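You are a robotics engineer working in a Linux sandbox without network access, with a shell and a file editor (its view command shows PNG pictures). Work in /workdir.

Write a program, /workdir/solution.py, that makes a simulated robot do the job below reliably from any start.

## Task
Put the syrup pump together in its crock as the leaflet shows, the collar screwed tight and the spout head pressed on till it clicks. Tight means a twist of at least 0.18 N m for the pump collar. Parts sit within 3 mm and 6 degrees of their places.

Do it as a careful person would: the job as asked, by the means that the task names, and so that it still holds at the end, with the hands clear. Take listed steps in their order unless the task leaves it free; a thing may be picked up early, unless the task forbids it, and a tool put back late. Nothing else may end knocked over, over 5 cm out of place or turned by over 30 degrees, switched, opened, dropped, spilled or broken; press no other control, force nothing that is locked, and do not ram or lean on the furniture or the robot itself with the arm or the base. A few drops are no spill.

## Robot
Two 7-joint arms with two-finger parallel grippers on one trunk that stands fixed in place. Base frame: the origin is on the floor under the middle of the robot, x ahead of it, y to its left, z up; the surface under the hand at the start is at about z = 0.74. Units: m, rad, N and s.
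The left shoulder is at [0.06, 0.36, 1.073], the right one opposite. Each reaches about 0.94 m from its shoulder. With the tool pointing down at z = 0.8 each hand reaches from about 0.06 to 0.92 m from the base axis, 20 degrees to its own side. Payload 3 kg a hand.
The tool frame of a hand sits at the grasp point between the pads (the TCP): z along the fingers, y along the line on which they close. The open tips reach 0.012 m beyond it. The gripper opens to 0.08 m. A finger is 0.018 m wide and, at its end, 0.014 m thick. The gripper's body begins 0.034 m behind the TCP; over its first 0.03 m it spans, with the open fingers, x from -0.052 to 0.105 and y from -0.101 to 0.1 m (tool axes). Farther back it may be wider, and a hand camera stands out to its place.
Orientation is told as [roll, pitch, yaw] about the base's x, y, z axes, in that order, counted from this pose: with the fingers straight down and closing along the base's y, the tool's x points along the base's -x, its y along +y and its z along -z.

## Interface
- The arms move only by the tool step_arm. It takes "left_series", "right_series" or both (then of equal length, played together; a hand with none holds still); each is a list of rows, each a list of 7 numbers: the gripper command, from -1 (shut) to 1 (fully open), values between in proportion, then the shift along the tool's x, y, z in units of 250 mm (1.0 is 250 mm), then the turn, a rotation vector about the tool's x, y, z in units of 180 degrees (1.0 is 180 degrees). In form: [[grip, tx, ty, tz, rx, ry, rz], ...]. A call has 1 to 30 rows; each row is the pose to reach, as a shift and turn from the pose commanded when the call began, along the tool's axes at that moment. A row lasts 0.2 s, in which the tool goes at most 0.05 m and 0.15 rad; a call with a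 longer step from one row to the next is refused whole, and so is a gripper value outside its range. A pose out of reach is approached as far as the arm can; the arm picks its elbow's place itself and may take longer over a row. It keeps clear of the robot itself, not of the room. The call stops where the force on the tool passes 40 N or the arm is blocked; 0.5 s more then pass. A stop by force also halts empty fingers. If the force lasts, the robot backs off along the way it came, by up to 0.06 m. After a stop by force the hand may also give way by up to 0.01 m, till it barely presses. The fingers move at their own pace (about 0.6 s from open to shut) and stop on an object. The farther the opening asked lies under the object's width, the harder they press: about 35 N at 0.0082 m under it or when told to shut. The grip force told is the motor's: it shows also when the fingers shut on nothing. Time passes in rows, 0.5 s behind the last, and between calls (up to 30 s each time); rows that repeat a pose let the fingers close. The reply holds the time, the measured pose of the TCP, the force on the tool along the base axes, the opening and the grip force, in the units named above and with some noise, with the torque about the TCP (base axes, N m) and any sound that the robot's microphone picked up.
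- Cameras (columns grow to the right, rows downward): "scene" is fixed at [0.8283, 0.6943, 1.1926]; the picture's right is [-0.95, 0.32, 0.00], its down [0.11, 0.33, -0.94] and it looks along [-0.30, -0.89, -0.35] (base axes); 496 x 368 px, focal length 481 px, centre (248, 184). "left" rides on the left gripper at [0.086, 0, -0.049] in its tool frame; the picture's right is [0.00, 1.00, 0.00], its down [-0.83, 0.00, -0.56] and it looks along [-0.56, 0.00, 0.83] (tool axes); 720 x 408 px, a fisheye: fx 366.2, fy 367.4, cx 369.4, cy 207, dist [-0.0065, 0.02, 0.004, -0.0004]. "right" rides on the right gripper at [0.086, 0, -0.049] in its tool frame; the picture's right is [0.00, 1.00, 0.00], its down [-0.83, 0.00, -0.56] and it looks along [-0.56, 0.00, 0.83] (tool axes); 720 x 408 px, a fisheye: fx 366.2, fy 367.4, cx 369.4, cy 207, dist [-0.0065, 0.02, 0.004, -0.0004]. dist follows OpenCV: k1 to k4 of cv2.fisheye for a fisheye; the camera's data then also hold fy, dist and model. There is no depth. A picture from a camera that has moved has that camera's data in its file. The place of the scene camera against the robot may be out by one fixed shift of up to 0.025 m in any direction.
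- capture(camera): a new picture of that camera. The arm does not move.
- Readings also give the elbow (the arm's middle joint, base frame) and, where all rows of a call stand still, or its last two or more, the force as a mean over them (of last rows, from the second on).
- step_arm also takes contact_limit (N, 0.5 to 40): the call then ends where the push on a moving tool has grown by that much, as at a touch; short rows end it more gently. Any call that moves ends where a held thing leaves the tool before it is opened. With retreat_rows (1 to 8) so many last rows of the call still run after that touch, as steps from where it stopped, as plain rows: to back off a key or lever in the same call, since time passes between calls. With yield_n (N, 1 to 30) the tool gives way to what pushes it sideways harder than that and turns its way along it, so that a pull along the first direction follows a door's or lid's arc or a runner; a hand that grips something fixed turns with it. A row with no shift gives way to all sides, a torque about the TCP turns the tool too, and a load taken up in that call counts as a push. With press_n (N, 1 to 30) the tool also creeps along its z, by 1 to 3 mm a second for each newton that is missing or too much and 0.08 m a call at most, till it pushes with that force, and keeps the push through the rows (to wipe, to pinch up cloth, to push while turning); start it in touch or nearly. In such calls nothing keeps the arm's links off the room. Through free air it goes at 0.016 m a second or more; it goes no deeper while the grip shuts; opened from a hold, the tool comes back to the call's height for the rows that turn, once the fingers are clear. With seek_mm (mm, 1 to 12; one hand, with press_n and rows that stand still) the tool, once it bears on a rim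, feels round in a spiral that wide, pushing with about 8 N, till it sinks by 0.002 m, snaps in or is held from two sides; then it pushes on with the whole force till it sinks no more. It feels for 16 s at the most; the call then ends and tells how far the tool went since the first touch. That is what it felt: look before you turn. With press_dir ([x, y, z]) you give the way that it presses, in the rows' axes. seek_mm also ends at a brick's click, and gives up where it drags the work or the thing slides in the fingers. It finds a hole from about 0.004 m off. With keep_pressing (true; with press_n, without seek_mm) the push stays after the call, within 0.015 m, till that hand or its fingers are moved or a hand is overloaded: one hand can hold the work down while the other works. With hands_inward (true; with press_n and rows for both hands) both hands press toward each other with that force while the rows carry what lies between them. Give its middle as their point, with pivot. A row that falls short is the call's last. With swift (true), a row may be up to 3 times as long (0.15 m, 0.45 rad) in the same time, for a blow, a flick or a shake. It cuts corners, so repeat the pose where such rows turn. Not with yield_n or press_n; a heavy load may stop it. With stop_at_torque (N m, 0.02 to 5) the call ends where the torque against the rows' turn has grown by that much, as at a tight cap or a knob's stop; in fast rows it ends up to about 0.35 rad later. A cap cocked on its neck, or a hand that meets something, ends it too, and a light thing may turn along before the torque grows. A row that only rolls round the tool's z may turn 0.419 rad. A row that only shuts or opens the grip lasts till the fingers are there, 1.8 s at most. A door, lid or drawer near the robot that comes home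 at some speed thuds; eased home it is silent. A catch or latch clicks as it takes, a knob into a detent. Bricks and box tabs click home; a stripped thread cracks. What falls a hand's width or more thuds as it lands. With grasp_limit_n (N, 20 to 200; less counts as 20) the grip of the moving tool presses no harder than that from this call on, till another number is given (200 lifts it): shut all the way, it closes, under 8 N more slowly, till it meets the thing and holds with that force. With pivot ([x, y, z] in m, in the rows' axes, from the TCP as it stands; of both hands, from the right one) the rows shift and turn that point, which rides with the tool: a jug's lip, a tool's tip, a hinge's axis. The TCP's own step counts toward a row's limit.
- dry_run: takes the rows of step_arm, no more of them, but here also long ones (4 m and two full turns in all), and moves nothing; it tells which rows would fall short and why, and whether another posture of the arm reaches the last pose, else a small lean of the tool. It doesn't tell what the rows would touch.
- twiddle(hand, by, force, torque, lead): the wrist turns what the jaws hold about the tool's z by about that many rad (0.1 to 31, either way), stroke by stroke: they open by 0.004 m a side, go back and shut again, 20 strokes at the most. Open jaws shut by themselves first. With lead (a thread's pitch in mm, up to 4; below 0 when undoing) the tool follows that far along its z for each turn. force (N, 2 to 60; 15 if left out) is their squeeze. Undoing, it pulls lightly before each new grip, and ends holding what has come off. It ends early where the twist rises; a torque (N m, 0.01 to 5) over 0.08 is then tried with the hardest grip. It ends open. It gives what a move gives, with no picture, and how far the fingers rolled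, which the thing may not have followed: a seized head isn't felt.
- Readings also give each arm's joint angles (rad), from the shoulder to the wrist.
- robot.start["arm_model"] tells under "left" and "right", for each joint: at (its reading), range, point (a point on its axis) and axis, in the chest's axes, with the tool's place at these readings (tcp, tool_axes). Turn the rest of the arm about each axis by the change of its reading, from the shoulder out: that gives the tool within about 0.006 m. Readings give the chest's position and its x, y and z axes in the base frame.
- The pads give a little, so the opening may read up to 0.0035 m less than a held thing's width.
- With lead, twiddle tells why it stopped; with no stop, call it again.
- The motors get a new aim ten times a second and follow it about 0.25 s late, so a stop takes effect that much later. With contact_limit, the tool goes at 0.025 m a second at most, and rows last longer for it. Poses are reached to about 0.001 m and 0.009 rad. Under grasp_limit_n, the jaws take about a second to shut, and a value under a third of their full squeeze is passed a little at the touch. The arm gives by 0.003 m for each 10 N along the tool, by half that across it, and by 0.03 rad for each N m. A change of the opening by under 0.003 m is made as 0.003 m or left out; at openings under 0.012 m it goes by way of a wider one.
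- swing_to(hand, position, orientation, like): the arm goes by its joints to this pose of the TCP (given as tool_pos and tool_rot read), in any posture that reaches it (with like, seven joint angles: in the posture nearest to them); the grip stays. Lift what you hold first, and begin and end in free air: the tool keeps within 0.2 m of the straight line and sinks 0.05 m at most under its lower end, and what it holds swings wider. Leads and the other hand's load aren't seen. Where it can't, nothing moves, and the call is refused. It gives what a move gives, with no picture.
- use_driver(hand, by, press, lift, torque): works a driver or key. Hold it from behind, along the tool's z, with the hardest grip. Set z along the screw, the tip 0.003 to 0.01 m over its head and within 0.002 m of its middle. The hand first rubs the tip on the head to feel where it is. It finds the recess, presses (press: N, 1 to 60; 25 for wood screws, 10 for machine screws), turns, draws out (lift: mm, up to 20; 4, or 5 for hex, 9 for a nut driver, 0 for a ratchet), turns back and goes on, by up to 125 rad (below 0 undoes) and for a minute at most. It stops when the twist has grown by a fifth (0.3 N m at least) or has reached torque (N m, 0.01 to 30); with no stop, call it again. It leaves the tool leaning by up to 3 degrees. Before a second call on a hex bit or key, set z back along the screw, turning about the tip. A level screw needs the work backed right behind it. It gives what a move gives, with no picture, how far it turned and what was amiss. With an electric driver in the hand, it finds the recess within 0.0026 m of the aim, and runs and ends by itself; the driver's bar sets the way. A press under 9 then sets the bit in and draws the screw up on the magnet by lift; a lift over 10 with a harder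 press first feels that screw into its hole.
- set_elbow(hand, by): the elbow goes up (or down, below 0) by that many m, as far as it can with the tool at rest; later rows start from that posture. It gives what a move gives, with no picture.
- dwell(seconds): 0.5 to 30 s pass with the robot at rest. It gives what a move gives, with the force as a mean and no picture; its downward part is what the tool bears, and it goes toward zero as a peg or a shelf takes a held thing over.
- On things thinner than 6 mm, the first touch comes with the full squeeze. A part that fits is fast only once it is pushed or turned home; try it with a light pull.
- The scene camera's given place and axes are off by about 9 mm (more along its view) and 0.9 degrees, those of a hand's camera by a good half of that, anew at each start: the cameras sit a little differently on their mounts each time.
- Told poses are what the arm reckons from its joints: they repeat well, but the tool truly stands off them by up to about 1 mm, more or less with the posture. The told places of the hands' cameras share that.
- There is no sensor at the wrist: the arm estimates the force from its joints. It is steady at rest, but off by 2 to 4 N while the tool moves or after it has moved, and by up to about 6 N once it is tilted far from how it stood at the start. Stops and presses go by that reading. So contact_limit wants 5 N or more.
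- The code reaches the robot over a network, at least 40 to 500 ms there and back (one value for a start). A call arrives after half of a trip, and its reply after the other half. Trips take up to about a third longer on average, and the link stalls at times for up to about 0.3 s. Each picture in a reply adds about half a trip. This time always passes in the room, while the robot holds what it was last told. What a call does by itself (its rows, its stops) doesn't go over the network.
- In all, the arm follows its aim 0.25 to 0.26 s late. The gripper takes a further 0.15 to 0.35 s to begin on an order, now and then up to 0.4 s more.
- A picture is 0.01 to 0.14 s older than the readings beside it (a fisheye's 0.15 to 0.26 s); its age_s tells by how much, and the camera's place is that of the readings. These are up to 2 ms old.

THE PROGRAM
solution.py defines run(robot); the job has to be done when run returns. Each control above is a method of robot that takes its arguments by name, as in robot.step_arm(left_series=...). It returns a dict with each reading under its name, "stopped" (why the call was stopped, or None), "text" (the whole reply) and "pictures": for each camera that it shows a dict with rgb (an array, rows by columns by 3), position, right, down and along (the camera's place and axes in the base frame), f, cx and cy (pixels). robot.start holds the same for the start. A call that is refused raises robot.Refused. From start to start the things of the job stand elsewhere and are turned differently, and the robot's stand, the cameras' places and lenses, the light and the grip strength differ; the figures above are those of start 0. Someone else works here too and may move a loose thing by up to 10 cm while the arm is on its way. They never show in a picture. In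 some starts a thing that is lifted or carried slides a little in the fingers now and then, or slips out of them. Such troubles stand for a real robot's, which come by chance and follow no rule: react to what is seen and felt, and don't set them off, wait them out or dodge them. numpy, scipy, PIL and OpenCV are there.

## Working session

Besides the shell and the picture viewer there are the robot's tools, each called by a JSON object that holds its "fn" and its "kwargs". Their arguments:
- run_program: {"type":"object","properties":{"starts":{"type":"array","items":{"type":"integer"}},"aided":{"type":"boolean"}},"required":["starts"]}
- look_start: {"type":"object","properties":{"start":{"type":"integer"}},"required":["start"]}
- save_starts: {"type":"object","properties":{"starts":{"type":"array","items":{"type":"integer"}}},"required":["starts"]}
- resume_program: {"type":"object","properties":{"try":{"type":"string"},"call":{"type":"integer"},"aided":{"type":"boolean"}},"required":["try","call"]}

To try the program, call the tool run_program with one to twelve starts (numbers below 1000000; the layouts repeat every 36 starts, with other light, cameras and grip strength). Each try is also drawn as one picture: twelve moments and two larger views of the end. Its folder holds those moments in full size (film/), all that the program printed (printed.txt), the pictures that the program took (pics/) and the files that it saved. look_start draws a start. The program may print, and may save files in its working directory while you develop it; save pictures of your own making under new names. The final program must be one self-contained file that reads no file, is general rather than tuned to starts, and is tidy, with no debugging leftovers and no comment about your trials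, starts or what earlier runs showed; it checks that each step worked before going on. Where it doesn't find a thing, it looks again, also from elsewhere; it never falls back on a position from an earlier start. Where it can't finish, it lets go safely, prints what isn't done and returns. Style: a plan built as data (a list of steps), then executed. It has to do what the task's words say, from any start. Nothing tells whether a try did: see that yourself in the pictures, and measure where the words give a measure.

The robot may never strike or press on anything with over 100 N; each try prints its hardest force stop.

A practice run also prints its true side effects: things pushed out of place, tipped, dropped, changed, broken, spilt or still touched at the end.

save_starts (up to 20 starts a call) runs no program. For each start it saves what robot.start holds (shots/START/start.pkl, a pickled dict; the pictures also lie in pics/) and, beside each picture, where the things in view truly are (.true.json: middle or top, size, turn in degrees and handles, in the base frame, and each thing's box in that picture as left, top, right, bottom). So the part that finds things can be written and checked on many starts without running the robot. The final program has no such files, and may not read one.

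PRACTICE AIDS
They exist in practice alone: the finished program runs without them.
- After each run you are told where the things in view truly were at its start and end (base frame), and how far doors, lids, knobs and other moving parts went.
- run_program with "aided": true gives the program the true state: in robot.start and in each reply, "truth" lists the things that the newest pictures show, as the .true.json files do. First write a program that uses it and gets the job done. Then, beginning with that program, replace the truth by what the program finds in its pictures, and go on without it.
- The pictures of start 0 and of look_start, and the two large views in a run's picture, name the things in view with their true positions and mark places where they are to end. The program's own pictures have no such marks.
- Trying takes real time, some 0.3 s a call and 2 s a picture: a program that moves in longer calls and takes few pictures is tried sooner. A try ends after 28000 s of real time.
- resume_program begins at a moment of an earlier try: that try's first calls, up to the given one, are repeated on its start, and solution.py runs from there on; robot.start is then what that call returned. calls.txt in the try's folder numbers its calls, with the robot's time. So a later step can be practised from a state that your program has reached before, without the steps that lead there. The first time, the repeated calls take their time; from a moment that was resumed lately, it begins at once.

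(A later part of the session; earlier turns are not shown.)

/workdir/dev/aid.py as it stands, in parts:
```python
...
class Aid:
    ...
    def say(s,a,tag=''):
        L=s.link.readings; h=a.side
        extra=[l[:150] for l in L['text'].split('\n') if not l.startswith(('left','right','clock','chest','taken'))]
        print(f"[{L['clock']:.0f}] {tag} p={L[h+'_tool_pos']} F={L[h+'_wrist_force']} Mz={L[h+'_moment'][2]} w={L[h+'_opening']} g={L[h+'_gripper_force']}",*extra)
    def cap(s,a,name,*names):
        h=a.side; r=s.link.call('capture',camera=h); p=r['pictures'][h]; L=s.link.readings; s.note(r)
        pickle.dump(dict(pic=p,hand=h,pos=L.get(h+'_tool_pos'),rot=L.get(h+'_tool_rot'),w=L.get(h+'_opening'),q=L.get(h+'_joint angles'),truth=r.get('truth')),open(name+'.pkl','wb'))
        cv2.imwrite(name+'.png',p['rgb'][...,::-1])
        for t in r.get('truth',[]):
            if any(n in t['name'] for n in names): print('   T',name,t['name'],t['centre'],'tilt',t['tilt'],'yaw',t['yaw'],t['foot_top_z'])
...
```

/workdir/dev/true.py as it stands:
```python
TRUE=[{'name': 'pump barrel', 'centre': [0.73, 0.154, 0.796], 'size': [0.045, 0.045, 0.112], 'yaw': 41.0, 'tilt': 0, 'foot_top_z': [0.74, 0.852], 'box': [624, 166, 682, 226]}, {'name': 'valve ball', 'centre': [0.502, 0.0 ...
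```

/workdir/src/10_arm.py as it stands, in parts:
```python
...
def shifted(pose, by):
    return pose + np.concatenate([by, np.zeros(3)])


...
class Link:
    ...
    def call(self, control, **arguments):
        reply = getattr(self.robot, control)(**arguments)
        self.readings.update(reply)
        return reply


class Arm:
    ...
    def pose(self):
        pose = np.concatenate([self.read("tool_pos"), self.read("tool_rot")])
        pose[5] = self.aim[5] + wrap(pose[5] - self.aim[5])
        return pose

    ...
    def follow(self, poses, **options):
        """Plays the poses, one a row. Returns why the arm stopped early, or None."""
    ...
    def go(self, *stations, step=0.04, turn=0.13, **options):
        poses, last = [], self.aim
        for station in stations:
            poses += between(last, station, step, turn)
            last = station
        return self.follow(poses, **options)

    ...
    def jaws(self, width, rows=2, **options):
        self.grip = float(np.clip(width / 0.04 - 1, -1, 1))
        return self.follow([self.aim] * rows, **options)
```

```bash
cd /workdir && ls && ls dev src runs && cat src/00_head.py src/10_arm.py src/20_space.py
```

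```text
__pycache__
dev
pics
runs
shots
solution.py
src
start0
tab.py
tab.txt
dev:
aid.py
base0.py
base1.py
cam.py
e1.py
e2.py
e3.py
e4.py
mk.sh
sh.py
sheet.py
take.py
true.py

runs:
002_start1
004_start4
005_start4
006_start4
007_start4
008_start4
009_start4
010_start0
011_start0
012_start0
013_start27
013_start7
014_start27
015_start27
016_start27

src:
00_head.py
10_arm.py
20_space.py
"""Assembles the syrup pump in its crock, in the order that the leaflet shows."""
from dataclasses import dataclass, field

import cv2
import numpy as np
from scipy.optimize import least_squares
from scipy.spatial.transform import Rotation

UP = np.array([0.0, 0.0, 1.0])
TABLE_Z = 0.74


class Trouble(Exception):
    """A step can't be finished."""
# ---------------------------------------------------------------- arms

FINGERS_DOWN = np.diag([-1.0, 1.0, -1.0])
SHOULDERS = {"left": np.array([0.06, 0.36, 1.073]), "right": np.array([0.06, -0.36, 1.073])}


def pose_of(point, pitch=0.0, yaw=0.0, roll=0.0):
    """A pose is [x, y, z, roll, pitch, yaw]; its yaw isn't wrapped, as the wrist can't wrap."""
    return np.array([*point, roll, pitch, yaw], float)


def axes_of(pose):
    return Rotation.from_euler("xyz", pose[..., 3:]).as_matrix() @ FINGERS_DOWN


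def shifted(pose, by):
    return pose + np.concatenate([by, np.zeros(3)])


def wrap(angle):
    return (angle + np.pi) % (2 * np.pi) - np.pi


def between(start, end, step, turn):
    """Poses from start (left out) to end, at most step m and turn rad apart."""
    change = end - start
    count = int(np.ceil(max(np.linalg.norm(change[:3]) / step, np.abs(change[3:]).sum() / turn, 1)))
    return [start + change * k / count for k in range(1, count + 1)]


class Link:
    """Calls the robot and keeps its newest readings."""

    def __init__(self, robot):
        self.robot = robot
        self.readings = dict(robot.start)

    def call(self, control, **arguments):
        reply = getattr(self.robot, control)(**arguments)
        self.readings.update(reply)
        return reply


class Arm:
    """Moves one hand to poses given in the base frame."""

    def __init__(self, link, side):
        self.link, self.side = link, side
        self.shoulder = SHOULDERS[side]
        self.aim = np.zeros(6)
        self.aim = self.pose()
        self.grip = 1.0

    def read(self, name):
        return np.array(self.link.readings[f"{self.side}_{name}"], float)

    def pose(self):
        pose = np.concatenate([self.read("tool_pos"), self.read("tool_rot")])
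        pose[5] = self.aim[5] + wrap(pose[5] - self.aim[5])
        return pose

    def rows(self, poses):
        axes = axes_of(self.aim)
        shifts = (np.array(poses)[:, :3] - self.aim[:3]) @ axes / 0.25
        turns = Rotation.from_matrix(axes.T @ axes_of(np.array(poses))).as_rotvec() / np.pi
        return [[self.grip, *map(float, s), *map(float, t)] for s, t in zip(shifts, turns)]

    def follow(self, poses, **options):
        """Plays the poses, one a row. Returns why the arm stopped early, or None."""
        for first in range(0, len(poses), 20):
            part = poses[first:first + 20]
            reply = self.link.call("step_arm", **{f"{self.side}_series": self.rows(part)}, **options)
            self.aim = part[-1].copy()
            if reply["stopped"] or "press_n" in options:
                self.aim = self.pose()
            if reply["stopped"]:
                return reply["stopped"]
        return None

    def go(self, *stations, step=0.04, turn=0.13, **options):
        poses, last = [], self.aim
        for station in stations:
            poses += between(last, station, step, turn)
            last = station
        return self.follow(poses, **options)

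    def locate(self, point):
        """Where a point that is fixed in the tool frame is now."""
        pose = self.pose()
        return pose[:3] + axes_of(pose) @ point

    def bring(self, point, target, step=0.01, within=0.0003, tries=3):
        """Shifts the hand till a point of the tool frame is at the target; joint friction needs the repeats."""
        for _ in range(tries):
            miss = target - self.locate(point)
            if np.linalg.norm(miss[:2]) < within and abs(miss[2]) < 2 * within:
                break
            stopped = self.go(shifted(self.aim, miss), step=step)
            if stopped:
                return stopped
        return None

    def jaws(self, width, rows=2, **options):
        self.grip = float(np.clip(width / 0.04 - 1, -1, 1))
        return self.follow([self.aim] * rows, **options)
# ---------------------------------------------------------------- clearance

# The hand without its fingers, as boxes in the tool frame: (x0, x1, y0, y1, z0, z1).
HAND_BOXES = [
    (-0.021, 0.021, -0.104, 0.104, -0.125, -0.034),  # body
    (-0.053, -0.020, -0.018, 0.018, -0.090, -0.039),  # box on its back
    (0.070, 0.110, -0.018, 0.018, -0.087, -0.042),  # camera
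    (0.020, 0.080, -0.009, 0.009, -0.102, -0.062),  # camera's stalk
    (-0.046, 0.046, -0.046, 0.046, -0.280, -0.090),  # wrist
    (-0.028, 0.028, 0.030, 0.096, -0.162, -0.110),  # wrist's handle
]
UPPER_ARM, FOREARM, WRIST_BACK, WRIST_OUT = 0.3266, 0.3928, 0.207, 0.088
ARM_RADIUS = 0.068
ROLL_RANGE = {"left": (-3.64, 2.07), "right": (-2.07, 3.64)}


def hand_boxes(width):
    half = width / 2
    fingers = [(-0.009, 0.009, half, half + 0.015, -0.008, 0.012), (-0.011, 0.011, half + 0.004, half + 0.027, -0.034, -0.008)]
    fingers += [(x0, x1, -y1, -y0, z0, z1) for x0, x1, y0, y1, z0, z1 in fingers]
    return np.array(HAND_BOXES + fingers).reshape(-1, 3, 2)


def arm_joints(shoulder, pose):
    """Elbow and wrist for this tool pose with the elbow up, and the arm's spare reach."""
    along = axes_of(pose)[:, 2]
    hub = pose[:3] - WRIST_BACK * along
    out = hub - shoulder
    out -= (out @ along) * along
    wrist = hub - WRIST_OUT * out / np.linalg.norm(out)
    span = np.linalg.norm(wrist - shoulder)
    way = (wrist - shoulder) / span
    ahead = min((span ** 2 + UPPER_ARM ** 2 - FOREARM ** 2) / (2 * span), UPPER_ARM)
    above = UP - way[2] * way
    elbow = shoulder + ahead * way + np.sqrt(UPPER_ARM ** 2 - ahead ** 2) * above / np.linalg.norm(above)
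    return elbow, wrist, UPPER_ARM + FOREARM - span


def nominal_yaw(shoulder, point):
    """The yaw at which the last joint is at zero."""
    return np.arctan2(point[1] - shoulder[1], point[0] - shoulder[0])


def in_reach(arm, pose, spare=0.004):
    low, high = ROLL_RANGE[arm.side]
    roll = pose[5] - nominal_yaw(arm.shoulder, pose)
    return low + 0.25 < roll < high - 0.25 and arm_joints(arm.shoulder, pose)[2] > spare


def clearance(arm, pose, width, points):
    """The least distance of hand and forearm from the points, and of the hand's body from the table."""
    axes, boxes = axes_of(pose), hand_boxes(width)
    body = boxes[:len(HAND_BOXES)] * axes[2][None, :, None]
    least = pose[2] + body.min(2).sum(1).min() - TABLE_Z
    if len(points):
        local = (points - pose[:3]) @ axes
        local = local[(np.abs(local[:, :2]) < 0.15).all(1) & (local[:, 2] < 0.05)]
        if len(local):
            outside = np.maximum(boxes[None, :, :, 0] - local[:, None], local[:, None] - boxes[None, :, :, 1])
            gaps = np.linalg.norm(np.maximum(outside, 0), axis=2) + np.minimum(outside.max(2), 0)
            least = min(least, gaps.min())
        elbow, wrist, _ = arm_joints(arm.shoulder, pose)
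        tall = points[points[:, 2] > min(wrist[2], elbow[2]) - ARM_RADIUS - 0.04]
        if len(tall):
            limb = elbow - wrist
            share = np.clip((tall - wrist) @ limb / (limb @ limb), 0, 1)
            least = min(least, np.linalg.norm(tall - wrist - share[:, None] * limb, axis=1).min() - ARM_RADIUS)
    return least


def lathe_points(foot, profile, spacing=0.007):
    """Points on the surface that a profile of (radius, height) sweeps about the upright through foot."""
    points = []
    for (r0, z0), (r1, z1) in zip(profile, profile[1:]):
        for share in np.linspace(0, 1, int(np.hypot(r1 - r0, z1 - z0) / spacing) + 2):
            radius = r0 + share * (r1 - r0)
            angles = np.linspace(0, 2 * np.pi, int(2 * np.pi * radius / spacing) + 4, endpoint=False)
            points.append(np.column_stack([radius * np.cos(angles), radius * np.sin(angles), np.full_like(angles, z0 + share * (z1 - z0))]))
    return np.vstack(points) + foot
```

```bash
cd /workdir && cat dev/aid.py dev/take.py dev/true.py dev/e3.py dev/e4.py dev/cam.py dev/sh.py tab.py
```

```text
# ================================================================ dev: aided stand-in
import pickle
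np.set_printoptions(precision=4,suppress=True,linewidth=200)
CAMP=np.array([0.086,0,-0.049]); CAMA=np.array([-0.5627,0,0.8267])
PROF={'syrup crock':[(0.056,0),(0.056,0.105),(0.024,0.122),(0.024,0.145),(0,0.145)],'neck seal':[(0.0205,0),(0.0205,0.006),(0,0.006)],
'pump barrel':[(0.016,0),(0.016,0.108),(0.0225,0.109),(0.0225,0.112),(0,0.112)],'valve ball':[(0.008,0),(0.008,0.016),(0,0.016)],'pump spring':[(0.012,0),(0.012,0.05),(0,0.05)],
'pump plunger':[(0.0125,0),(0.0125,0.011),(0.006,0.012),(0.006,0.079),(0,0.079)],'pump collar':[(0.0275,0),(0.0275,0.024),(0,0.024)],'portion ring':[(0.013,0),(0.013,0.015),(0,0.015)]}
class Aid:
    def __init__(s,robot):
        s.link=Link(robot); s.T={}; s.note(robot.start)
        if robot.start.get('clock',0)>0: s.link.call('dwell',seconds=0.5)
        s.arms={h:Arm(s.link,h) for h in('left','right')}
    def note(s,r):
        for t in r.get('truth',[]): s.T[t['name']]=t
    def say(s,a,tag=''):
        L=s.link.readings; h=a.side
        extra=[l[:150] for l in L['text'].split('\n') if not l.startswith(('left','right','clock','chest','taken'))]
        print(f"[{L['clock']:.0f}] {tag} p={L[h+'_tool_pos']} F={L[h+'_wrist_force']} Mz={L[h+'_moment'][2]} w={L[h+'_opening']} g={L[h+'_gripper_force']}",*extra)
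    def cap(s,a,name,*names):
        h=a.side; r=s.link.call('capture',camera=h); p=r['pictures'][h]; L=s.link.readings; s.note(r)
        pickle.dump(dict(pic=p,hand=h,pos=L.get(h+'_tool_pos'),rot=L.get(h+'_tool_rot'),w=L.get(h+'_opening'),q=L.get(h+'_joint angles'),truth=r.get('truth')),open(name+'.pkl','wb'))
        cv2.imwrite(name+'.png',p['rgb'][...,::-1])
        for t in r.get('truth',[]):
            if any(n in t['name'] for n in names): print('   T',name,t['name'],t['centre'],'tilt',t['tilt'],'yaw',t['yaw'],t['foot_top_z'])
    def cloud(s,skip):
        P=[]
        for n,t in s.T.items():
            if n==skip: continue
            foot=np.array([*t['centre'][:2],t['foot_top_z'][0]])
            if n in PROF and t['tilt']<10: P.append(lathe_points(foot,PROF[n])); continue
            sx,sy,sz=t['size']; g=np.stack(np.meshgrid(np.linspace(-sx/2,sx/2,int(sx/.01)+2),np.linspace(-sy/2,sy/2,int(sy/.01)+2)),-1).reshape(-1,2)
            z=np.full(len(g),sz)
            if 'leaflet' in n: z=sz*np.clip((g[:,1]+sy/2)/0.13,0,1)
            if 'valve rest' in n: z=np.where(g[:,0]>0,0.005,0.015)
            P.append(foot+Rotation.from_euler('z',t['yaw'],degrees=True).apply(np.column_stack([g,z])))
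        return np.vstack(P)
    def choose(s,name,point,width,pitches=(0,),yaws=None,sides=('left','right')):
        pts=s.cloud(name); pts=pts[np.linalg.norm(pts[:,:2]-point[:2],axis=1)<0.35]; best=None
        for h in sides:
            a=s.arms[h]; y0=nominal_yaw(a.shoulder,point)
            for pitch in pitches:
                for yaw in (y0+np.arange(-3.4,3.5,0.2) if yaws is None else yaws):
                    pose=pose_of(point,pitch,yaw)
                    if not in_reach(a,pose,0.01): continue
                    c=clearance(a,pose,width,pts)
                    sc=min(c,0.02)-0.02*abs(pitch)-0.002*abs(yaw-y0)-0.01*np.linalg.norm(point[:2]-a.shoulder[:2])
                    if best is None or sc>best[0]: best=(sc,c,a,pose)
        print('choose',name,best[2].side,best[3],'clear',round(best[1],4)); return best[2],best[3]
    def park(s,a):
        p=pose_of([0.38,0.5 if a.side=='left' else -0.5,1.12]); up=a.aim.copy(); up[2]=max(up[2],1.05)
        if np.linalg.norm(a.aim[:3]-p[:3])>0.02: a.go(up,p)
    def other(s,a): return s.arms['left' if a.side=='right' else 'right']
    def over(s,a,pose,z=1.05):
        up=a.aim.copy(); up[2]=max(up[2],z); ov=pose.copy(); ov[2]=max(z,ov[2]); return a.go(up,ov,pose)
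    def watch(s,a,target,dist,az,el):
        pose=pose_of([0,0,0],el-0.973,az); R=axes_of(pose); pose[:3]=np.array(target)-dist*(R@CAMA)-R@CAMP; s.over(a,pose)
def take(A,name,z,width,force=200,pitches=(0,),sides=('left',),xy=None,yaws=None):
    P=np.array([*(A.T[name]['centre'][:2] if xy is None else xy),z])
    a,g=A.choose(name,P,width,pitches,sides=sides,yaws=yaws)
    a.jaws(width,1); A.over(a,shifted(g,[0,0,0.06]),1.0); A.cap(a,name[-4:]+'_0',name); a.go(shifted(g,[0,0,0.01]),step=0.02); a.bring(np.zeros(3),P)
    a.jaws(0,4,grasp_limit_n=force); A.say(a,'shut'); 
    a.go(shifted(a.aim,[0,0,0.02]),step=0.01); A.cap(a,name[-4:]+'_1',name)
    return a,g
TRUE=[{'name': 'pump barrel', 'centre': [0.73, 0.154, 0.796], 'size': [0.045, 0.045, 0.112], 'yaw': 41.0, 'tilt': 0, 'foot_top_z': [0.74, 0.852], 'box': [624, 166, 682, 226]}, {'name': 'valve ball', 'centre': [0.502, 0.066, 0.748], 'size': [0.016, 0.016, 0.016], 'yaw': -25.0, 'tilt': 0, 'foot_top_z': [0.74, 0.756], 'box': [615, -3, 632, 15]}, {'name': 'pump spring', 'centre': [0.845, 0.256, 0.765], 'size': [0.024, 0.023, 0.05], 'yaw': -25.0, 'tilt': 0, 'foot_top_z': [0.74, 0.79], 'box': [641, 224, 667, 252]}, {'name': 'pump plunger', 'centre': [0.783, 0.223, 0.779], 'size': [0.025, 0.025, 0.079], 'yaw': -146.0, 'tilt': 0, 'foot_top_z': [0.74, 0.819], 'box': [641, 199, 675, 231]}, {'name': 'portion ring', 'centre': [0.311, -0.032, 0.747], 'size': [0.026, 0.026, 0.015], 'yaw': -67.0, 'tilt': 0, 'foot_top_z': [0.74, 0.755], 'box': [541, -188, 589, -149]}, {'name': 'pump collar', 'centre': [0.54, -0.265, 0.752], 'size': [0.055, 0.055, 0.024], 'yaw': 128.0, 'tilt': 0, 'foot_top_z': [0.74, 0.764], 'box': [315, -20, 371, 34]}, {'name': 'spout head', 'centre': [0.425, -0.142, 0.755], 'size': [0.036, 0.092, 0.031], 'yaw':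 -65.0, 'tilt': 0, 'foot_top_z': [0.74, 0.771], 'box': [445, -132, 502, -50]}, {'name': 'valve rest', 'centre': [0.687, 0.245, 0.75], 'size': [0.12, 0.05, 0.021], 'yaw': -109.0, 'tilt': 0, 'foot_top_z': [0.74, 0.761], 'box': [645, 118, 707, 179]}, {'name': 'syrup pump leaflet', 'centre': [0.816, -0.254, 0.873], 'size': [0.42, 0.193, 0.265], 'yaw': -139.0, 'tilt': 0, 'foot_top_z': [0.74, 1.005], 'box': [113, 59, 484, 451]}, {'name': 'syrup crock', 'centre': [0.636, 0.0, 0.809], 'size': [0.112, 0.112, 0.138], 'yaw': -135.0, 'tilt': 0, 'foot_top_z': [0.74, 0.878], 'box': [516, 52, 646, 181]}, {'name': 'drying block', 'centre': [0.795, 0.131, 0.765], 'size': [0.17, 0.06, 0.05], 'yaw': -135.0, 'tilt': 0, 'foot_top_z': [0.74, 0.79], 'box': [568, 172, 646, 267]}]
def run(robot):
    A=Aid(robot)
    A.T.update({t['name']:t for t in TRUE if t['name'] in('pump collar','syrup crock','spout head','portion ring')})
    w=A.arms['left']; A.park(w)
    C=np.array([0.636,0,0.878])
    r=A.arms['right']; r.go(shifted(r.aim,[0,-0.1,0.1]))
    A.watch(w,C+[0,0,0.03],0.26,-np.pi/2,0.15)
    a,g=take(A,'pump collar',0.7695,0.078,sides=('right',))
    yaw=nominal_yaw(a.shoulder,C)
    A.over(a,pose_of(C+[0,0,0.09],0,yaw),1.02); a.bring(np.array([0,0,0.02]),C+[0,0,0.045]); A.cap(a,'f2','collar')
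    a.go(shifted(a.aim,[0,0,-0.05]),step=0.003,contact_limit=6); A.say(a,'in'); A.cap(a,'f3','collar','plunger'); A.cap(w,'w1')
    for i in range(5):
        r=A.link.call('twiddle',hand='right',by=3.0,force=30,torque=0.25,lead=3); A.say(a,'tw'); A.cap(a,f'g{i}','collar','crock'); A.cap(w,f'w2{i}')
        if i==0: print(r['text'], r.keys())
def run(robot):
    A=Aid(robot)
    A.T.update({t['name']:t for t in TRUE if t['name'] in('syrup crock','spout head','portion ring')})
    w=A.arms['left']; a=A.arms['right']
    C=np.array([0.636,0,0.878])
    for i in range(4):
        r=A.link.call('twiddle',hand='right',by=3.0,force=30,torque=0.25,lead=3); A.say(a,'tw'); A.cap(a,f'g{i}','collar','crock','plunger')
        if r['fingers rolled']<2.9: print([l for l in r['text'].split('\n') if not l.startswith(('left','right'))],r['stopped']); break
    A.cap(w,'w1')
    a.aim=a.pose(); a.grip=0.8
    for i in range(2):
        a.jaws(0,4,grasp_limit_n=200); A.link.call('dwell',seconds=0.5); A.say(a,'grip')
        for k in range(5):
            st=a.go(a.aim+[0,0,0,0,0,-0.015]); A.link.call('dwell',seconds=0.5); A.say(a,f'turn {a.pose()[5]:.3f} {a.aim[5]:.3f}')
        A.cap(a,f'h{i}','collar','crock'); a.jaws(0.07); A.say(a,'open')
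        break
import numpy as np, cv2, pickle
from scipy.spatial.transform import Rotation as Rot
R0=np.diag([-1.,1.,-1.])
def rpy2R(r): return Rot.from_euler('xyz',r).as_matrix()@R0
class Cam:
    def __init__(s,p):
        s.p=p; s.o=np.array(p['position']); s.R=Rot.from_matrix(np.array([p['right'],p['down'],p['along']]).T).as_matrix(); s.rgb=p['rgb']
    def proj(s,P):
        q=(np.asarray(P)-s.o)@s.R; r=np.hypot(q[...,0],q[...,1])+1e-12; t=np.arctan2(r,q[...,2]); k=s.p['dist']; t2=t*t
        d=t*(1+t2*(k[0]+t2*(k[1]+t2*(k[2]+t2*k[3]))))/r
        return np.stack([s.p['cx']+s.p['f']*d*q[...,0],s.p['cy']+s.p['fy']*d*q[...,1]],-1)
    def ray(s,uv):
        uv=np.asarray(uv,float); x=(uv[...,0]-s.p['cx'])/s.p['f']; y=(uv[...,1]-s.p['cy'])/s.p['fy']; d=np.hypot(x,y)+1e-12; t=d.copy(); k=s.p['dist']
        for _ in range(8): t2=t*t; t=d/(1+t2*(k[0]+t2*(k[1]+t2*(k[2]+t2*k[3]))))
        return np.stack([np.sin(t)*x/d,np.sin(t)*y/d,np.cos(t)],-1)@s.R.T
def plane_view(c,o,u,v,ur,vr,res):
    """picture of the plane o+a*u+b*v with a mm grid"""
    a=np.arange(ur[0],ur[1],res); b=np.arange(vr[1],vr[0],-res)
    P=np.array(o)+a[None,:,None]*np.array(u)+b[:,None,None]*np.array(v)
    m=c.proj(P).astype('f4'); im=cv2.remap(c.rgb,m[...,0],m[...,1],cv2.INTER_CUBIC)
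    return im,a,b
def grid(im,a,b,step=0.01):
    im=im.copy(); ov=im.copy()
    for x in np.arange(np.ceil(a[0]/step),a[-1]/step)*step:
        i=int(round((x-a[0])/(a[1]-a[0]))); cv2.line(ov,(i,0),(i,len(b)),(0,200,255),1); cv2.putText(im,f'{x*1000:.0f}',(i+1,10),0,0.33,(255,0,255),1);cv2.putText(ov,f'{x*1000:.0f}',(i+1,10),0,0.33,(255,0,255),1)
    for y in np.arange(np.ceil(b[-1]/step),b[0]/step)*step:
        i=int(round((y-b[0])/(b[1]-b[0]))); cv2.line(ov,(0,i),(len(a),i),(0,200,255),1); cv2.putText(im,f'{y*1000:.0f}',(0,i-1),0,0.33,(255,0,255),1); cv2.putText(ov,f'{y*1000:.0f}',(0,i-1),0,0.33,(255,0,255),1)
    return cv2.addWeighted(im,0.7,ov,0.3,0)
import sys,glob; sys.path.insert(0,'/workdir/dev')
from sheet import sheet
import argparse
a=argparse.ArgumentParser(); a.add_argument('names',nargs='+'); a.add_argument('-r',default=None); a.add_argument('-n',type=int,default=3); a.add_argument('-s',type=float,default=1.5); a.add_argument('-c',default='210,140,530,408'); a.add_argument('-o',default='a')
a=a.parse_args()
d=(sorted(glob.glob('/workdir/runs/*'))[-1] if a.r is None else glob.glob(f'/workdir/runs/{a.r}*')[0])+'/'
fs=[f for n in a.names for f in sorted(glob.glob(d+n+'.png'))]
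sheet(fs,f'/workdir/pics/{a.o}.png',a.n,tuple(map(int,a.c.split(','))) if a.c!='0' else None,a.s)
import json,pickle,numpy as np
def truth(s):
    T={}
    for c in ['scene','left','right']:
        for t in json.load(open(f'shots/{s}/pics/000_{c}.true.json'))['things']:
            T[t['name']]=t
    return T
if __name__=='__main__':
  names=set()
  for s in range(36):
    T=truth(s); names|=set(T)
  for n in sorted(names):
    print('==',n)
    for s in range(36):
        t=truth(s).get(n)
        if t: print(s,t['centre'],t['size'],t['yaw'],t['tilt'],t['foot_top_z'],{k:v for k,v in t.items() if k not in('name','centre','size','yaw','tilt','foot_top_z','box')} or '')
```

```bash
cd /workdir && cat runs/016_start27/printed.txt | cut -c1-400; tail -30 runs/016_start27/calls.txt; ls runs/016_start27; cat dev/sheet.py
```

```text
[297] tw p=[0.6368, -0.0002, 0.8981] F=[-1.0, -0.7, -1.0] Mz=-0.28 w=0.0689 g=0.1 fingers rolled: 3.002 strokes: 3
   T g0 pump plunger [0.636, 0.0, 0.89] tilt 0 yaw -156.0 [0.851, 0.93]
   T g0 pump collar [0.636, 0.0, 0.88] tilt 0 yaw -165.0 [0.868, 0.892]
   T g0 syrup crock [0.636, 0.0, 0.809] tilt 0 yaw -135.0 [0.74, 0.878]
[321] tw p=[0.6358, 0.0021, 0.8982] F=[-1.0, -0.7, 0.0] Mz=-0.21 w=0.0683 g=0.0 fingers rolled: 0.925 strokes: 3 stopped: the twist at the wrist rose to the torque asked for
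   T g1 pump plunger [0.634, 0.002, 0.89] tilt 0 yaw -158.0 [0.85, 0.929]
   T g1 pump collar [0.635, 0.001, 0.879] tilt 0 yaw 131.0 [0.867, 0.891]
   T g1 syrup crock [0.635, 0.001, 0.809] tilt 0 yaw -146.0 [0.74, 0.878]
['clock: 320.7', 'chest position: [0.0, -0.0, 1.0732]', 'chest axes: [[1.0, 0.0, 0.0], [0.0, 1.0, 0.0], [0.0, 0.0, 1.0]]', 'fingers rolled: 0.925', 'strokes: 3', 'stopped: the twist at the wrist rose to the torque asked for'] the twist at the wrist rose to the torque asked for
[324] grip p=[0.6359, 0.0018, 0.8982] F=[-0.9, -1.2, 0.3] Mz=-0.16 w=0.053 g=28.1
[326] turn 0.347 0.345 p=[0.6363, 0.0016, 0.8981] F=[1.1, 2.2, 1.1] Mz=-0.26 w=0.053 g=27.5
[328] turn 0.333 0.330 p=[0.6361, 0.0017, 0.8981] F=[-1.7, -2.2, 1.8] Mz=0.0 w=0.053 g=28.2
[330] turn 0.316 0.315 p=[0.6364, 0.0015, 0.8979] F=[1.7, -2.4, 0.4] Mz=-0.23 w=0.053 g=27.8
[332] turn 0.302 0.300 p=[0.6361, 0.001, 0.8978] F=[-0.3, -2.9, 0.5] Mz=-0.13 w=0.053 g=27.3
[334] turn 0.288 0.285 p=[0.636, 0.0014, 0.898] F=[-0.7, -3.7, 0.6] Mz=0.03 w=0.053 g=27.8
   T h0 pump collar [0.635, 0.001, 0.879] tilt 0 yaw 127.0 [0.867, 0.891]
   T h0 syrup crock [0.635, 0.001, 0.809] tilt 0 yaw -150.0 [0.74, 0.878]
[335] open p=[0.6356, 0.0023, 0.8979] F=[-0.6, -0.8, -0.1] Mz=-0.19 w=0.0701 g=0.1
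142 202.6 s capture
143 226.4 s twiddle
144 226.5 s capture
145 226.7 s capture
146 249.3 s twiddle
147 249.3 s capture
148 249.5 s capture
149 272.7 s twiddle
150 272.8 s capture
151 273.0 s capture
152 274.1 s dwell
153 297.1 s twiddle
154 297.1 s capture
155 320.7 s twiddle
156 320.8 s capture
157 320.9 s capture
158 323.0 s step_arm
159 324.1 s dwell
160 324.9 s step_arm
161 326.0 s dwell
162 326.9 s step_arm
163 328.0 s dwell
164 328.8 s step_arm
165 329.9 s dwell
166 330.7 s step_arm
167 331.8 s dwell
168 332.6 s step_arm
169 333.7 s dwell
170 333.8 s capture
171 335.2 s step_arm
calls.txt
film
film.png
g0.pkl
g0.png
g1.pkl
g1.png
h0.pkl
h0.png
pics
printed.txt
solution.py
w1.pkl
w1.png
import sys
from PIL import Image, ImageDraw
def sheet(files,out,nc=2,crop=None,scale=1,rot=True):
    ims=[]
    for f in files:
        im=Image.open(f).convert('RGB')
        if crop: im=im.crop(crop)
        if rot: im=im.rotate(180)
        if scale!=1: im=im.resize((int(im.width*scale),int(im.height*scale)),Image.BICUBIC)
        ImageDraw.Draw(im).text((3,3),f.split('/')[-1],fill=(255,0,255))
        ims.append(im)
    w=max(i.width for i in ims);h=max(i.height for i in ims)
    S=Image.new('RGB',(w*nc,h*((len(ims)+nc-1)//nc)))
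    for k,i in enumerate(ims): S.paste(i,((k%nc)*w,(k//nc)*h))
    S.save(out)
```

View /workdir/start0/pics/000_right.png

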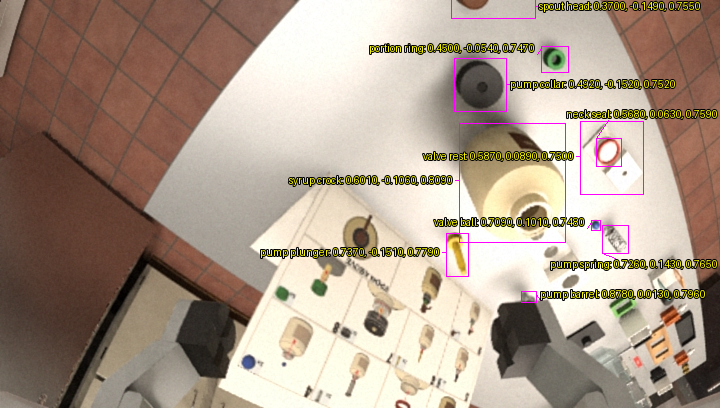

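```bash
cd /workdir && cat > dev/e5.py <<'E'
def run(robot):
    A=Aid(robot)
    A.T.update({t['name']:t for t in TRUE if t['name'] in('spout head','portion ring')})
    w=A.arms['left']; a=A.arms['right']
    a.aim=a.pose(); a.grip=0.7
    a.jaws(0,4,grasp_limit_n=200); A.link.call('dwell',seconds=0.5); A.say(a,'grip')
    a.follow([a.aim]*10,press_n=15); A.say(a,'press'); A.cap(a,'h','collar','crock','plunger')
    for k in range(6):
        st=a.go(a.aim+[0,0,0,0,0,-0.1],turn=0.01,press_n=15,stop_at_torque=0.45); A.say(a,f'turn {a.pose()[5]:.3f} {st}')
        A.cap(a,f'h{k}','collar','crock','plunger')
        if st: break
    a.jaws(0.07); A.say(a,'open'); A.cap(w,'w')
E
dev/mk.sh src/00_head.py src/10_arm.py src/20_space.py dev/aid.py dev/true.py dev/take.py dev/e5.py
```

```text
(no output)
```

{"fn": "resume_program", "kwargs": {"try": "runs/016_start27", "call": 157, "aided": true}}

```text
start 27: the program ran to its end; ended at 332 s after 9 calls; force stops 0; side effects: none; picture: runs/017_start27/film.png
truly, at the start (base frame, m): neck seal middle [0.676, 0.215, 0.759], turned -109.0 degrees; pump barrel middle [0.73, 0.154, 0.796], turned 41.0 degrees; valve ball middle [0.502, 0.066, 0.748], turned -25.0 degrees; pump spring middle [0.845, 0.256, 0.765], turned -25.0 degrees; pump plunger middle [0.783, 0.223, 0.779], turned -146.0 degrees; portion ring middle [0.311, -0.032, 0.747], turned -67.0 degrees; pump collar middle [0.54, -0.265, 0.752], turned 128.0 degrees; spout head middle [0.425, -0.142, 0.755], turned -65.0 degrees; valve rest middle [0.687, 0.245, 0.75], turned -109.0 degrees; syrup pump leaflet middle [0.816, -0.254, 0.873], turned -139.0 degrees; syrup crock middle [0.636, 0.0, 0.809], turned -135.0 degrees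; drying block middle [0.795, 0.131, 0.765], turned -135.0 degrees
truly, at the end (base frame, m): pump plunger middle [0.634, 0.002, 0.89], turned -159.0 degrees; portion ring middle [0.311, -0.032, 0.747], turned -67.0 degrees; pump collar middle [0.635, 0.002, 0.879], turned 130.0 degrees; spout head middle [0.425, -0.142, 0.755], turned -65.0 degrees; syrup crock middle [0.635, 0.002, 0.809], turned -146.0 degrees; valve rest middle [0.687, 0.246, 0.75], turned -108.0 degrees; drying block middle [0.795, 0.131, 0.765], turned -135.0 degrees; syrup pump leaflet middle [0.816, -0.254, 0.873], turned -139.0 degrees
[325] grip p=[0.636, 0.0019, 0.898] F=[-0.6, -1.0, 0.1] Mz=-0.09 w=0.053 g=27.6
[328] press p=[0.636, 0.0019, 0.8979] F=[-7.2, -5.8, 16.0] Mz=-0.1 w=0.053 g=28.3
   T h pump plunger [0.634, 0.002, 0.89] tilt 0 yaw -158.0 [0.85, 0.929]
   T h pump collar [0.635, 0.001, 0.879] tilt 0 yaw 131.0 [0.867, 0.891]
   T h syrup crock [0.635, 0.001, 0.809] tilt 0 yaw -146.0 [0.74, 0.878]
[330] turn 0.328 stopped in row 7 (right hand): the torque grew by the amount asked; the commanded pose is now the measured one p=[0.6363, 0.0023, 0.8976] F=[0.2, 0.3, -0.3] Mz=-0.47 w=0.0533 g=28.4 stopped in row 7 (right hand): the torque grew by the amount asked; the commanded pose is now the measured one
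   T h0 pump plunger [0.634, 0.002, 0.89] tilt 0 yaw -159.0 [0.85, 0.929]
   T h0 pump collar [0.635, 0.002, 0.879] tilt 0 yaw 130.0 [0.867, 0.891]
   T h0 syrup crock [0.635, 0.002, 0.809] tilt 0 yaw -146.0 [0.74, 0.878]
[332] open p=[0.6363, 0.0022, 0.8975] F=[-0.4, -1.0, -0.4] Mz=-0.29 w=0.0703 g=0.1
```

```bash
cd /workdir && cat > dev/e5.py <<'E'
def run(robot):
    A=Aid(robot)
    A.T.update({t['name']:t for t in TRUE if t['name'] in('spout head','portion ring')})
    w=A.arms['left']; a=A.arms['right']
    a.aim=a.pose(); a.grip=0.7
    a.jaws(0,4,grasp_limit_n=200); A.link.call('dwell',seconds=0.5); A.say(a,'grip')
    a.follow([a.aim]*10,press_n=25,keep_pressing=True); A.say(a,'press'); A.cap(a,'h','collar','crock','plunger')
    y=a.aim[5]
    for k in range(14):
        st=a.follow([a.aim+[0,0,0,0,0,-0.012]]*3,press_n=25,keep_pressing=True); A.say(a,f'turn {a.pose()[5]:.3f} {st}')
        if k%2: A.cap(a,f'h{k}','collar','crock')
    a.jaws(0.07); A.say(a,'open'); A.cap(w,'w')
E
dev/mk.sh src/00_head.py src/10_arm.py src/20_space.py dev/aid.py dev/true.py dev/take.py dev/e5.py
```

```text
(no output)
```

{"fn": "resume_program", "kwargs": {"try": "runs/016_start27", "call": 157, "aided": true}}

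```text
start 27: the program ran to its end; ended at 348 s after 28 calls; force stops 1, the hardest at 50 N; side effects: sy plunger is still touched; picture: runs/018_start27/film.png
truly, at the start (base frame, m): neck seal middle [0.676, 0.215, 0.759], turned -109.0 degrees; pump barrel middle [0.73, 0.154, 0.796], turned 41.0 degrees; valve ball middle [0.502, 0.066, 0.748], turned -25.0 degrees; pump spring middle [0.845, 0.256, 0.765], turned -25.0 degrees; pump plunger middle [0.783, 0.223, 0.779], turned -146.0 degrees; portion ring middle [0.311, -0.032, 0.747], turned -67.0 degrees; pump collar middle [0.54, -0.265, 0.752], turned 128.0 degrees; spout head middle [0.425, -0.142, 0.755], turned -65.0 degrees; valve rest middle [0.687, 0.245, 0.75], turned -109.0 degrees; syrup pump leaflet middle [0.816, -0.254, 0.873], turned -139.0 degrees; syrup crock middle [0.636, 0.0, 0.809], turned -135.0 degrees; drying block middle [0.795, 0.131, 0.765], turned -135.0 degrees
truly, at the end (base frame, m): pump plunger middle [0.637, 0.003, 0.89], turned -164.0 degrees; portion ring middle [0.311, -0.032, 0.747], turned -67.0 degrees; pump collar middle [0.637, 0.003, 0.879], turned 124.0 degrees; spout head middle [0.425, -0.142, 0.755], turned -65.0 degrees; syrup crock middle [0.637, 0.003, 0.809], turned -149.0 degrees; valve rest middle [0.687, 0.246, 0.75], turned -108.0 degrees; drying block middle [0.795, 0.131, 0.765], turned -135.0 degrees; syrup pump leaflet middle [0.816, -0.254, 0.873], turned -139.0 degrees
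0.6362, 0.0023, 0.8975] F=[-10.5, -5.3, 25.5] Mz=0.22 w=0.0532 g=28.3
   T h1 pump collar [0.635, 0.002, 0.879] tilt 0 yaw 131.0 [0.867, 0.891]
   T h1 syrup crock [0.635, 0.002, 0.809] tilt 0 yaw -146.0 [0.74, 0.878]
[332] turn 0.328 None p=[0.6368, 0.0028, 0.8975] F=[-5.5, 1.7, 20.0] Mz=-0.08 w=0.053 g=28.2
[333] turn 0.325 None p=[0.637, 0.0028, 0.8975] F=[-7.3, -4.4, 25.8] Mz=0.4 w=0.053 g=27.8
   T h3 pump collar [0.636, 0.002, 0.879] tilt 0 yaw 129.0 [0.867, 0.891]
   T h3 syrup crock [0.636, 0.002, 0.809] tilt 0 yaw -147.0 [0.74, 0.878]
[334] turn 0.306 None p=[0.6375, 0.0033, 0.8977] F=[-6.4, -6.7, 23.7] Mz=0.26 w=0.053 g=27.9
[335] turn 0.297 None p=[0.6376, 0.0033, 0.8977] F=[-4.0, -3.9, 25.3] Mz=0.28 w=0.053 g=28.0
   T h5 pump collar [0.636, 0.003, 0.879] tilt 0 yaw 128.0 [0.867, 0.891]
   T h5 syrup crock [0.636, 0.003, 0.809] tilt 0 yaw -148.0 [0.74, 0.878]
[337] turn 0.286 None p=[0.6377, 0.0033, 0.8977] F=[-5.0, -4.6, 26.3] Mz=-0.16 w=0.053 g=27.9
[338] turn 0.278 None p=[0.6379, 0.0033, 0.8977] F=[-4.1, -3.4, 24.2] Mz=0.74 w=0.053 g=28.2
   T h7 pump collar [0.636, 0.003, 0.879] tilt 0 yaw 127.0 [0.867, 0.891]
   T h7 syrup crock [0.636, 0.003, 0.809] tilt 0 yaw -148.0 [0.74, 0.878]
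[339] turn 0.267 None p=[0.6381, 0.0032, 0.8977] F=[-5.0, -4.5, 27.1] Mz=-0.17 w=0.053 g=28.3
[341] turn 0.258 None p=[0.6382, 0.0032, 0.8977] F=[-5.9, -3.1, 26.4] Mz=-0.03 w=0.0532 g=27.8
   T h9 pump collar [0.636, 0.003, 0.879] tilt 0 yaw 126.0 [0.867, 0.891]
   T h9 syrup crock [0.636, 0.003, 0.809] tilt 0 yaw -148.0 [0.74, 0.878]
[342] turn 0.243 None p=[0.6384, 0.0032, 0.8977] F=[-0.8, -2.3, 23.8] Mz=0.62 w=0.0532 g=28.4
[343] turn 0.234 None p=[0.6385, 0.0032, 0.8977] F=[-1.5, -1.2, 23.0] Mz=0.66 w=0.0532 g=28.1
   T h11 pump collar [0.637, 0.003, 0.879] tilt 0 yaw 125.0 [0.867, 0.891]
   T h11 syrup crock [0.637, 0.003, 0.809] tilt 0 yaw -149.0 [0.74, 0.878]
[344] turn 0.220 None p=[0.6387, 0.0032, 0.8976] F=[-2.2, -5.5, 23.3] Mz=0.48 w=0.0533 g=27.6
[346] turn 0.206 None p=[0.6387, 0.0032, 0.8976] F=[-3.2, -3.1, 26.6] Mz=0.05 w=0.0533 g=27.5
   T h13 pump collar [0.637, 0.003, 0.879] tilt 0 yaw 124.0 [0.867, 0.891]
   T h13 syrup crock [0.637, 0.003, 0.809] tilt 0 yaw -149.0 [0.74, 0.878]
[347] open p=[0.6372, 0.0075, 0.8953] F=[-1.3, 0.4, 2.2] Mz=-0.2 w=0.0703 g=0.0 stops so far: 1, the hardest at 50 N stopped in row 2 (right hand): the force on the tool passed its limit at 50 N (the readings are from after the stop); the commanded pose is now the me
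```

```bash
cd /workdir && cat > dev/e5.py <<'E'
def run(robot):
    A=Aid(robot)
    w=A.arms['left']; a=A.arms['right']
    a.aim=a.pose(); a.grip=0.7
    def M(tag): 
        L=A.link.readings; print(tag,'yaw %.3f'%a.pose()[5],'F',L['right_wrist_force'],'M',L['right_moment'],L['stopped'],[l for l in L['text'].split('\n') if 'ound' in l or 'heard' in l])
    for tq in (0.05,0.1,0.2,0.3):
        y=a.aim.copy()
        a.go(y+[0,0,0,0,0,0.1],turn=0.02); M('back')
        a.go(y,turn=0.01,stop_at_torque=tq); M(f'fwd {tq}')
        a.go(y)
    a.jaws(0,4,grasp_limit_n=200); A.link.call('dwell',seconds=1); M('grip')
    y=a.aim.copy()
    a.go(shifted(y,[0,0,0.006]),step=0.002); A.link.call('dwell',seconds=2); M('lift'); A.cap(a,'l','crock')
    a.go(y,step=0.002); A.link.call('dwell',seconds=2); M('down')
    a.follow([a.aim]*10,press_n=25); M('press')
    for k,tq in enumerate((0.3,0.45,0.6,0.8,1.0,1.3)):
        st=a.go(a.aim+[0,0,0,0,0,-0.3],turn=0.015,press_n=25,stop_at_torque=tq); M(f'turn {tq}')
        A.cap(a,f'h{k}','collar','crock')
    a.go(shifted(a.aim,[0,0,0.001])); a.jaws(0.07); A.say(a,'open'); A.cap(w,'w')
E
dev/mk.sh src/00_head.py src/10_arm.py src/20_space.py dev/aid.py dev/true.py dev/take.py dev/e5.py
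```

```text
(no output)
```

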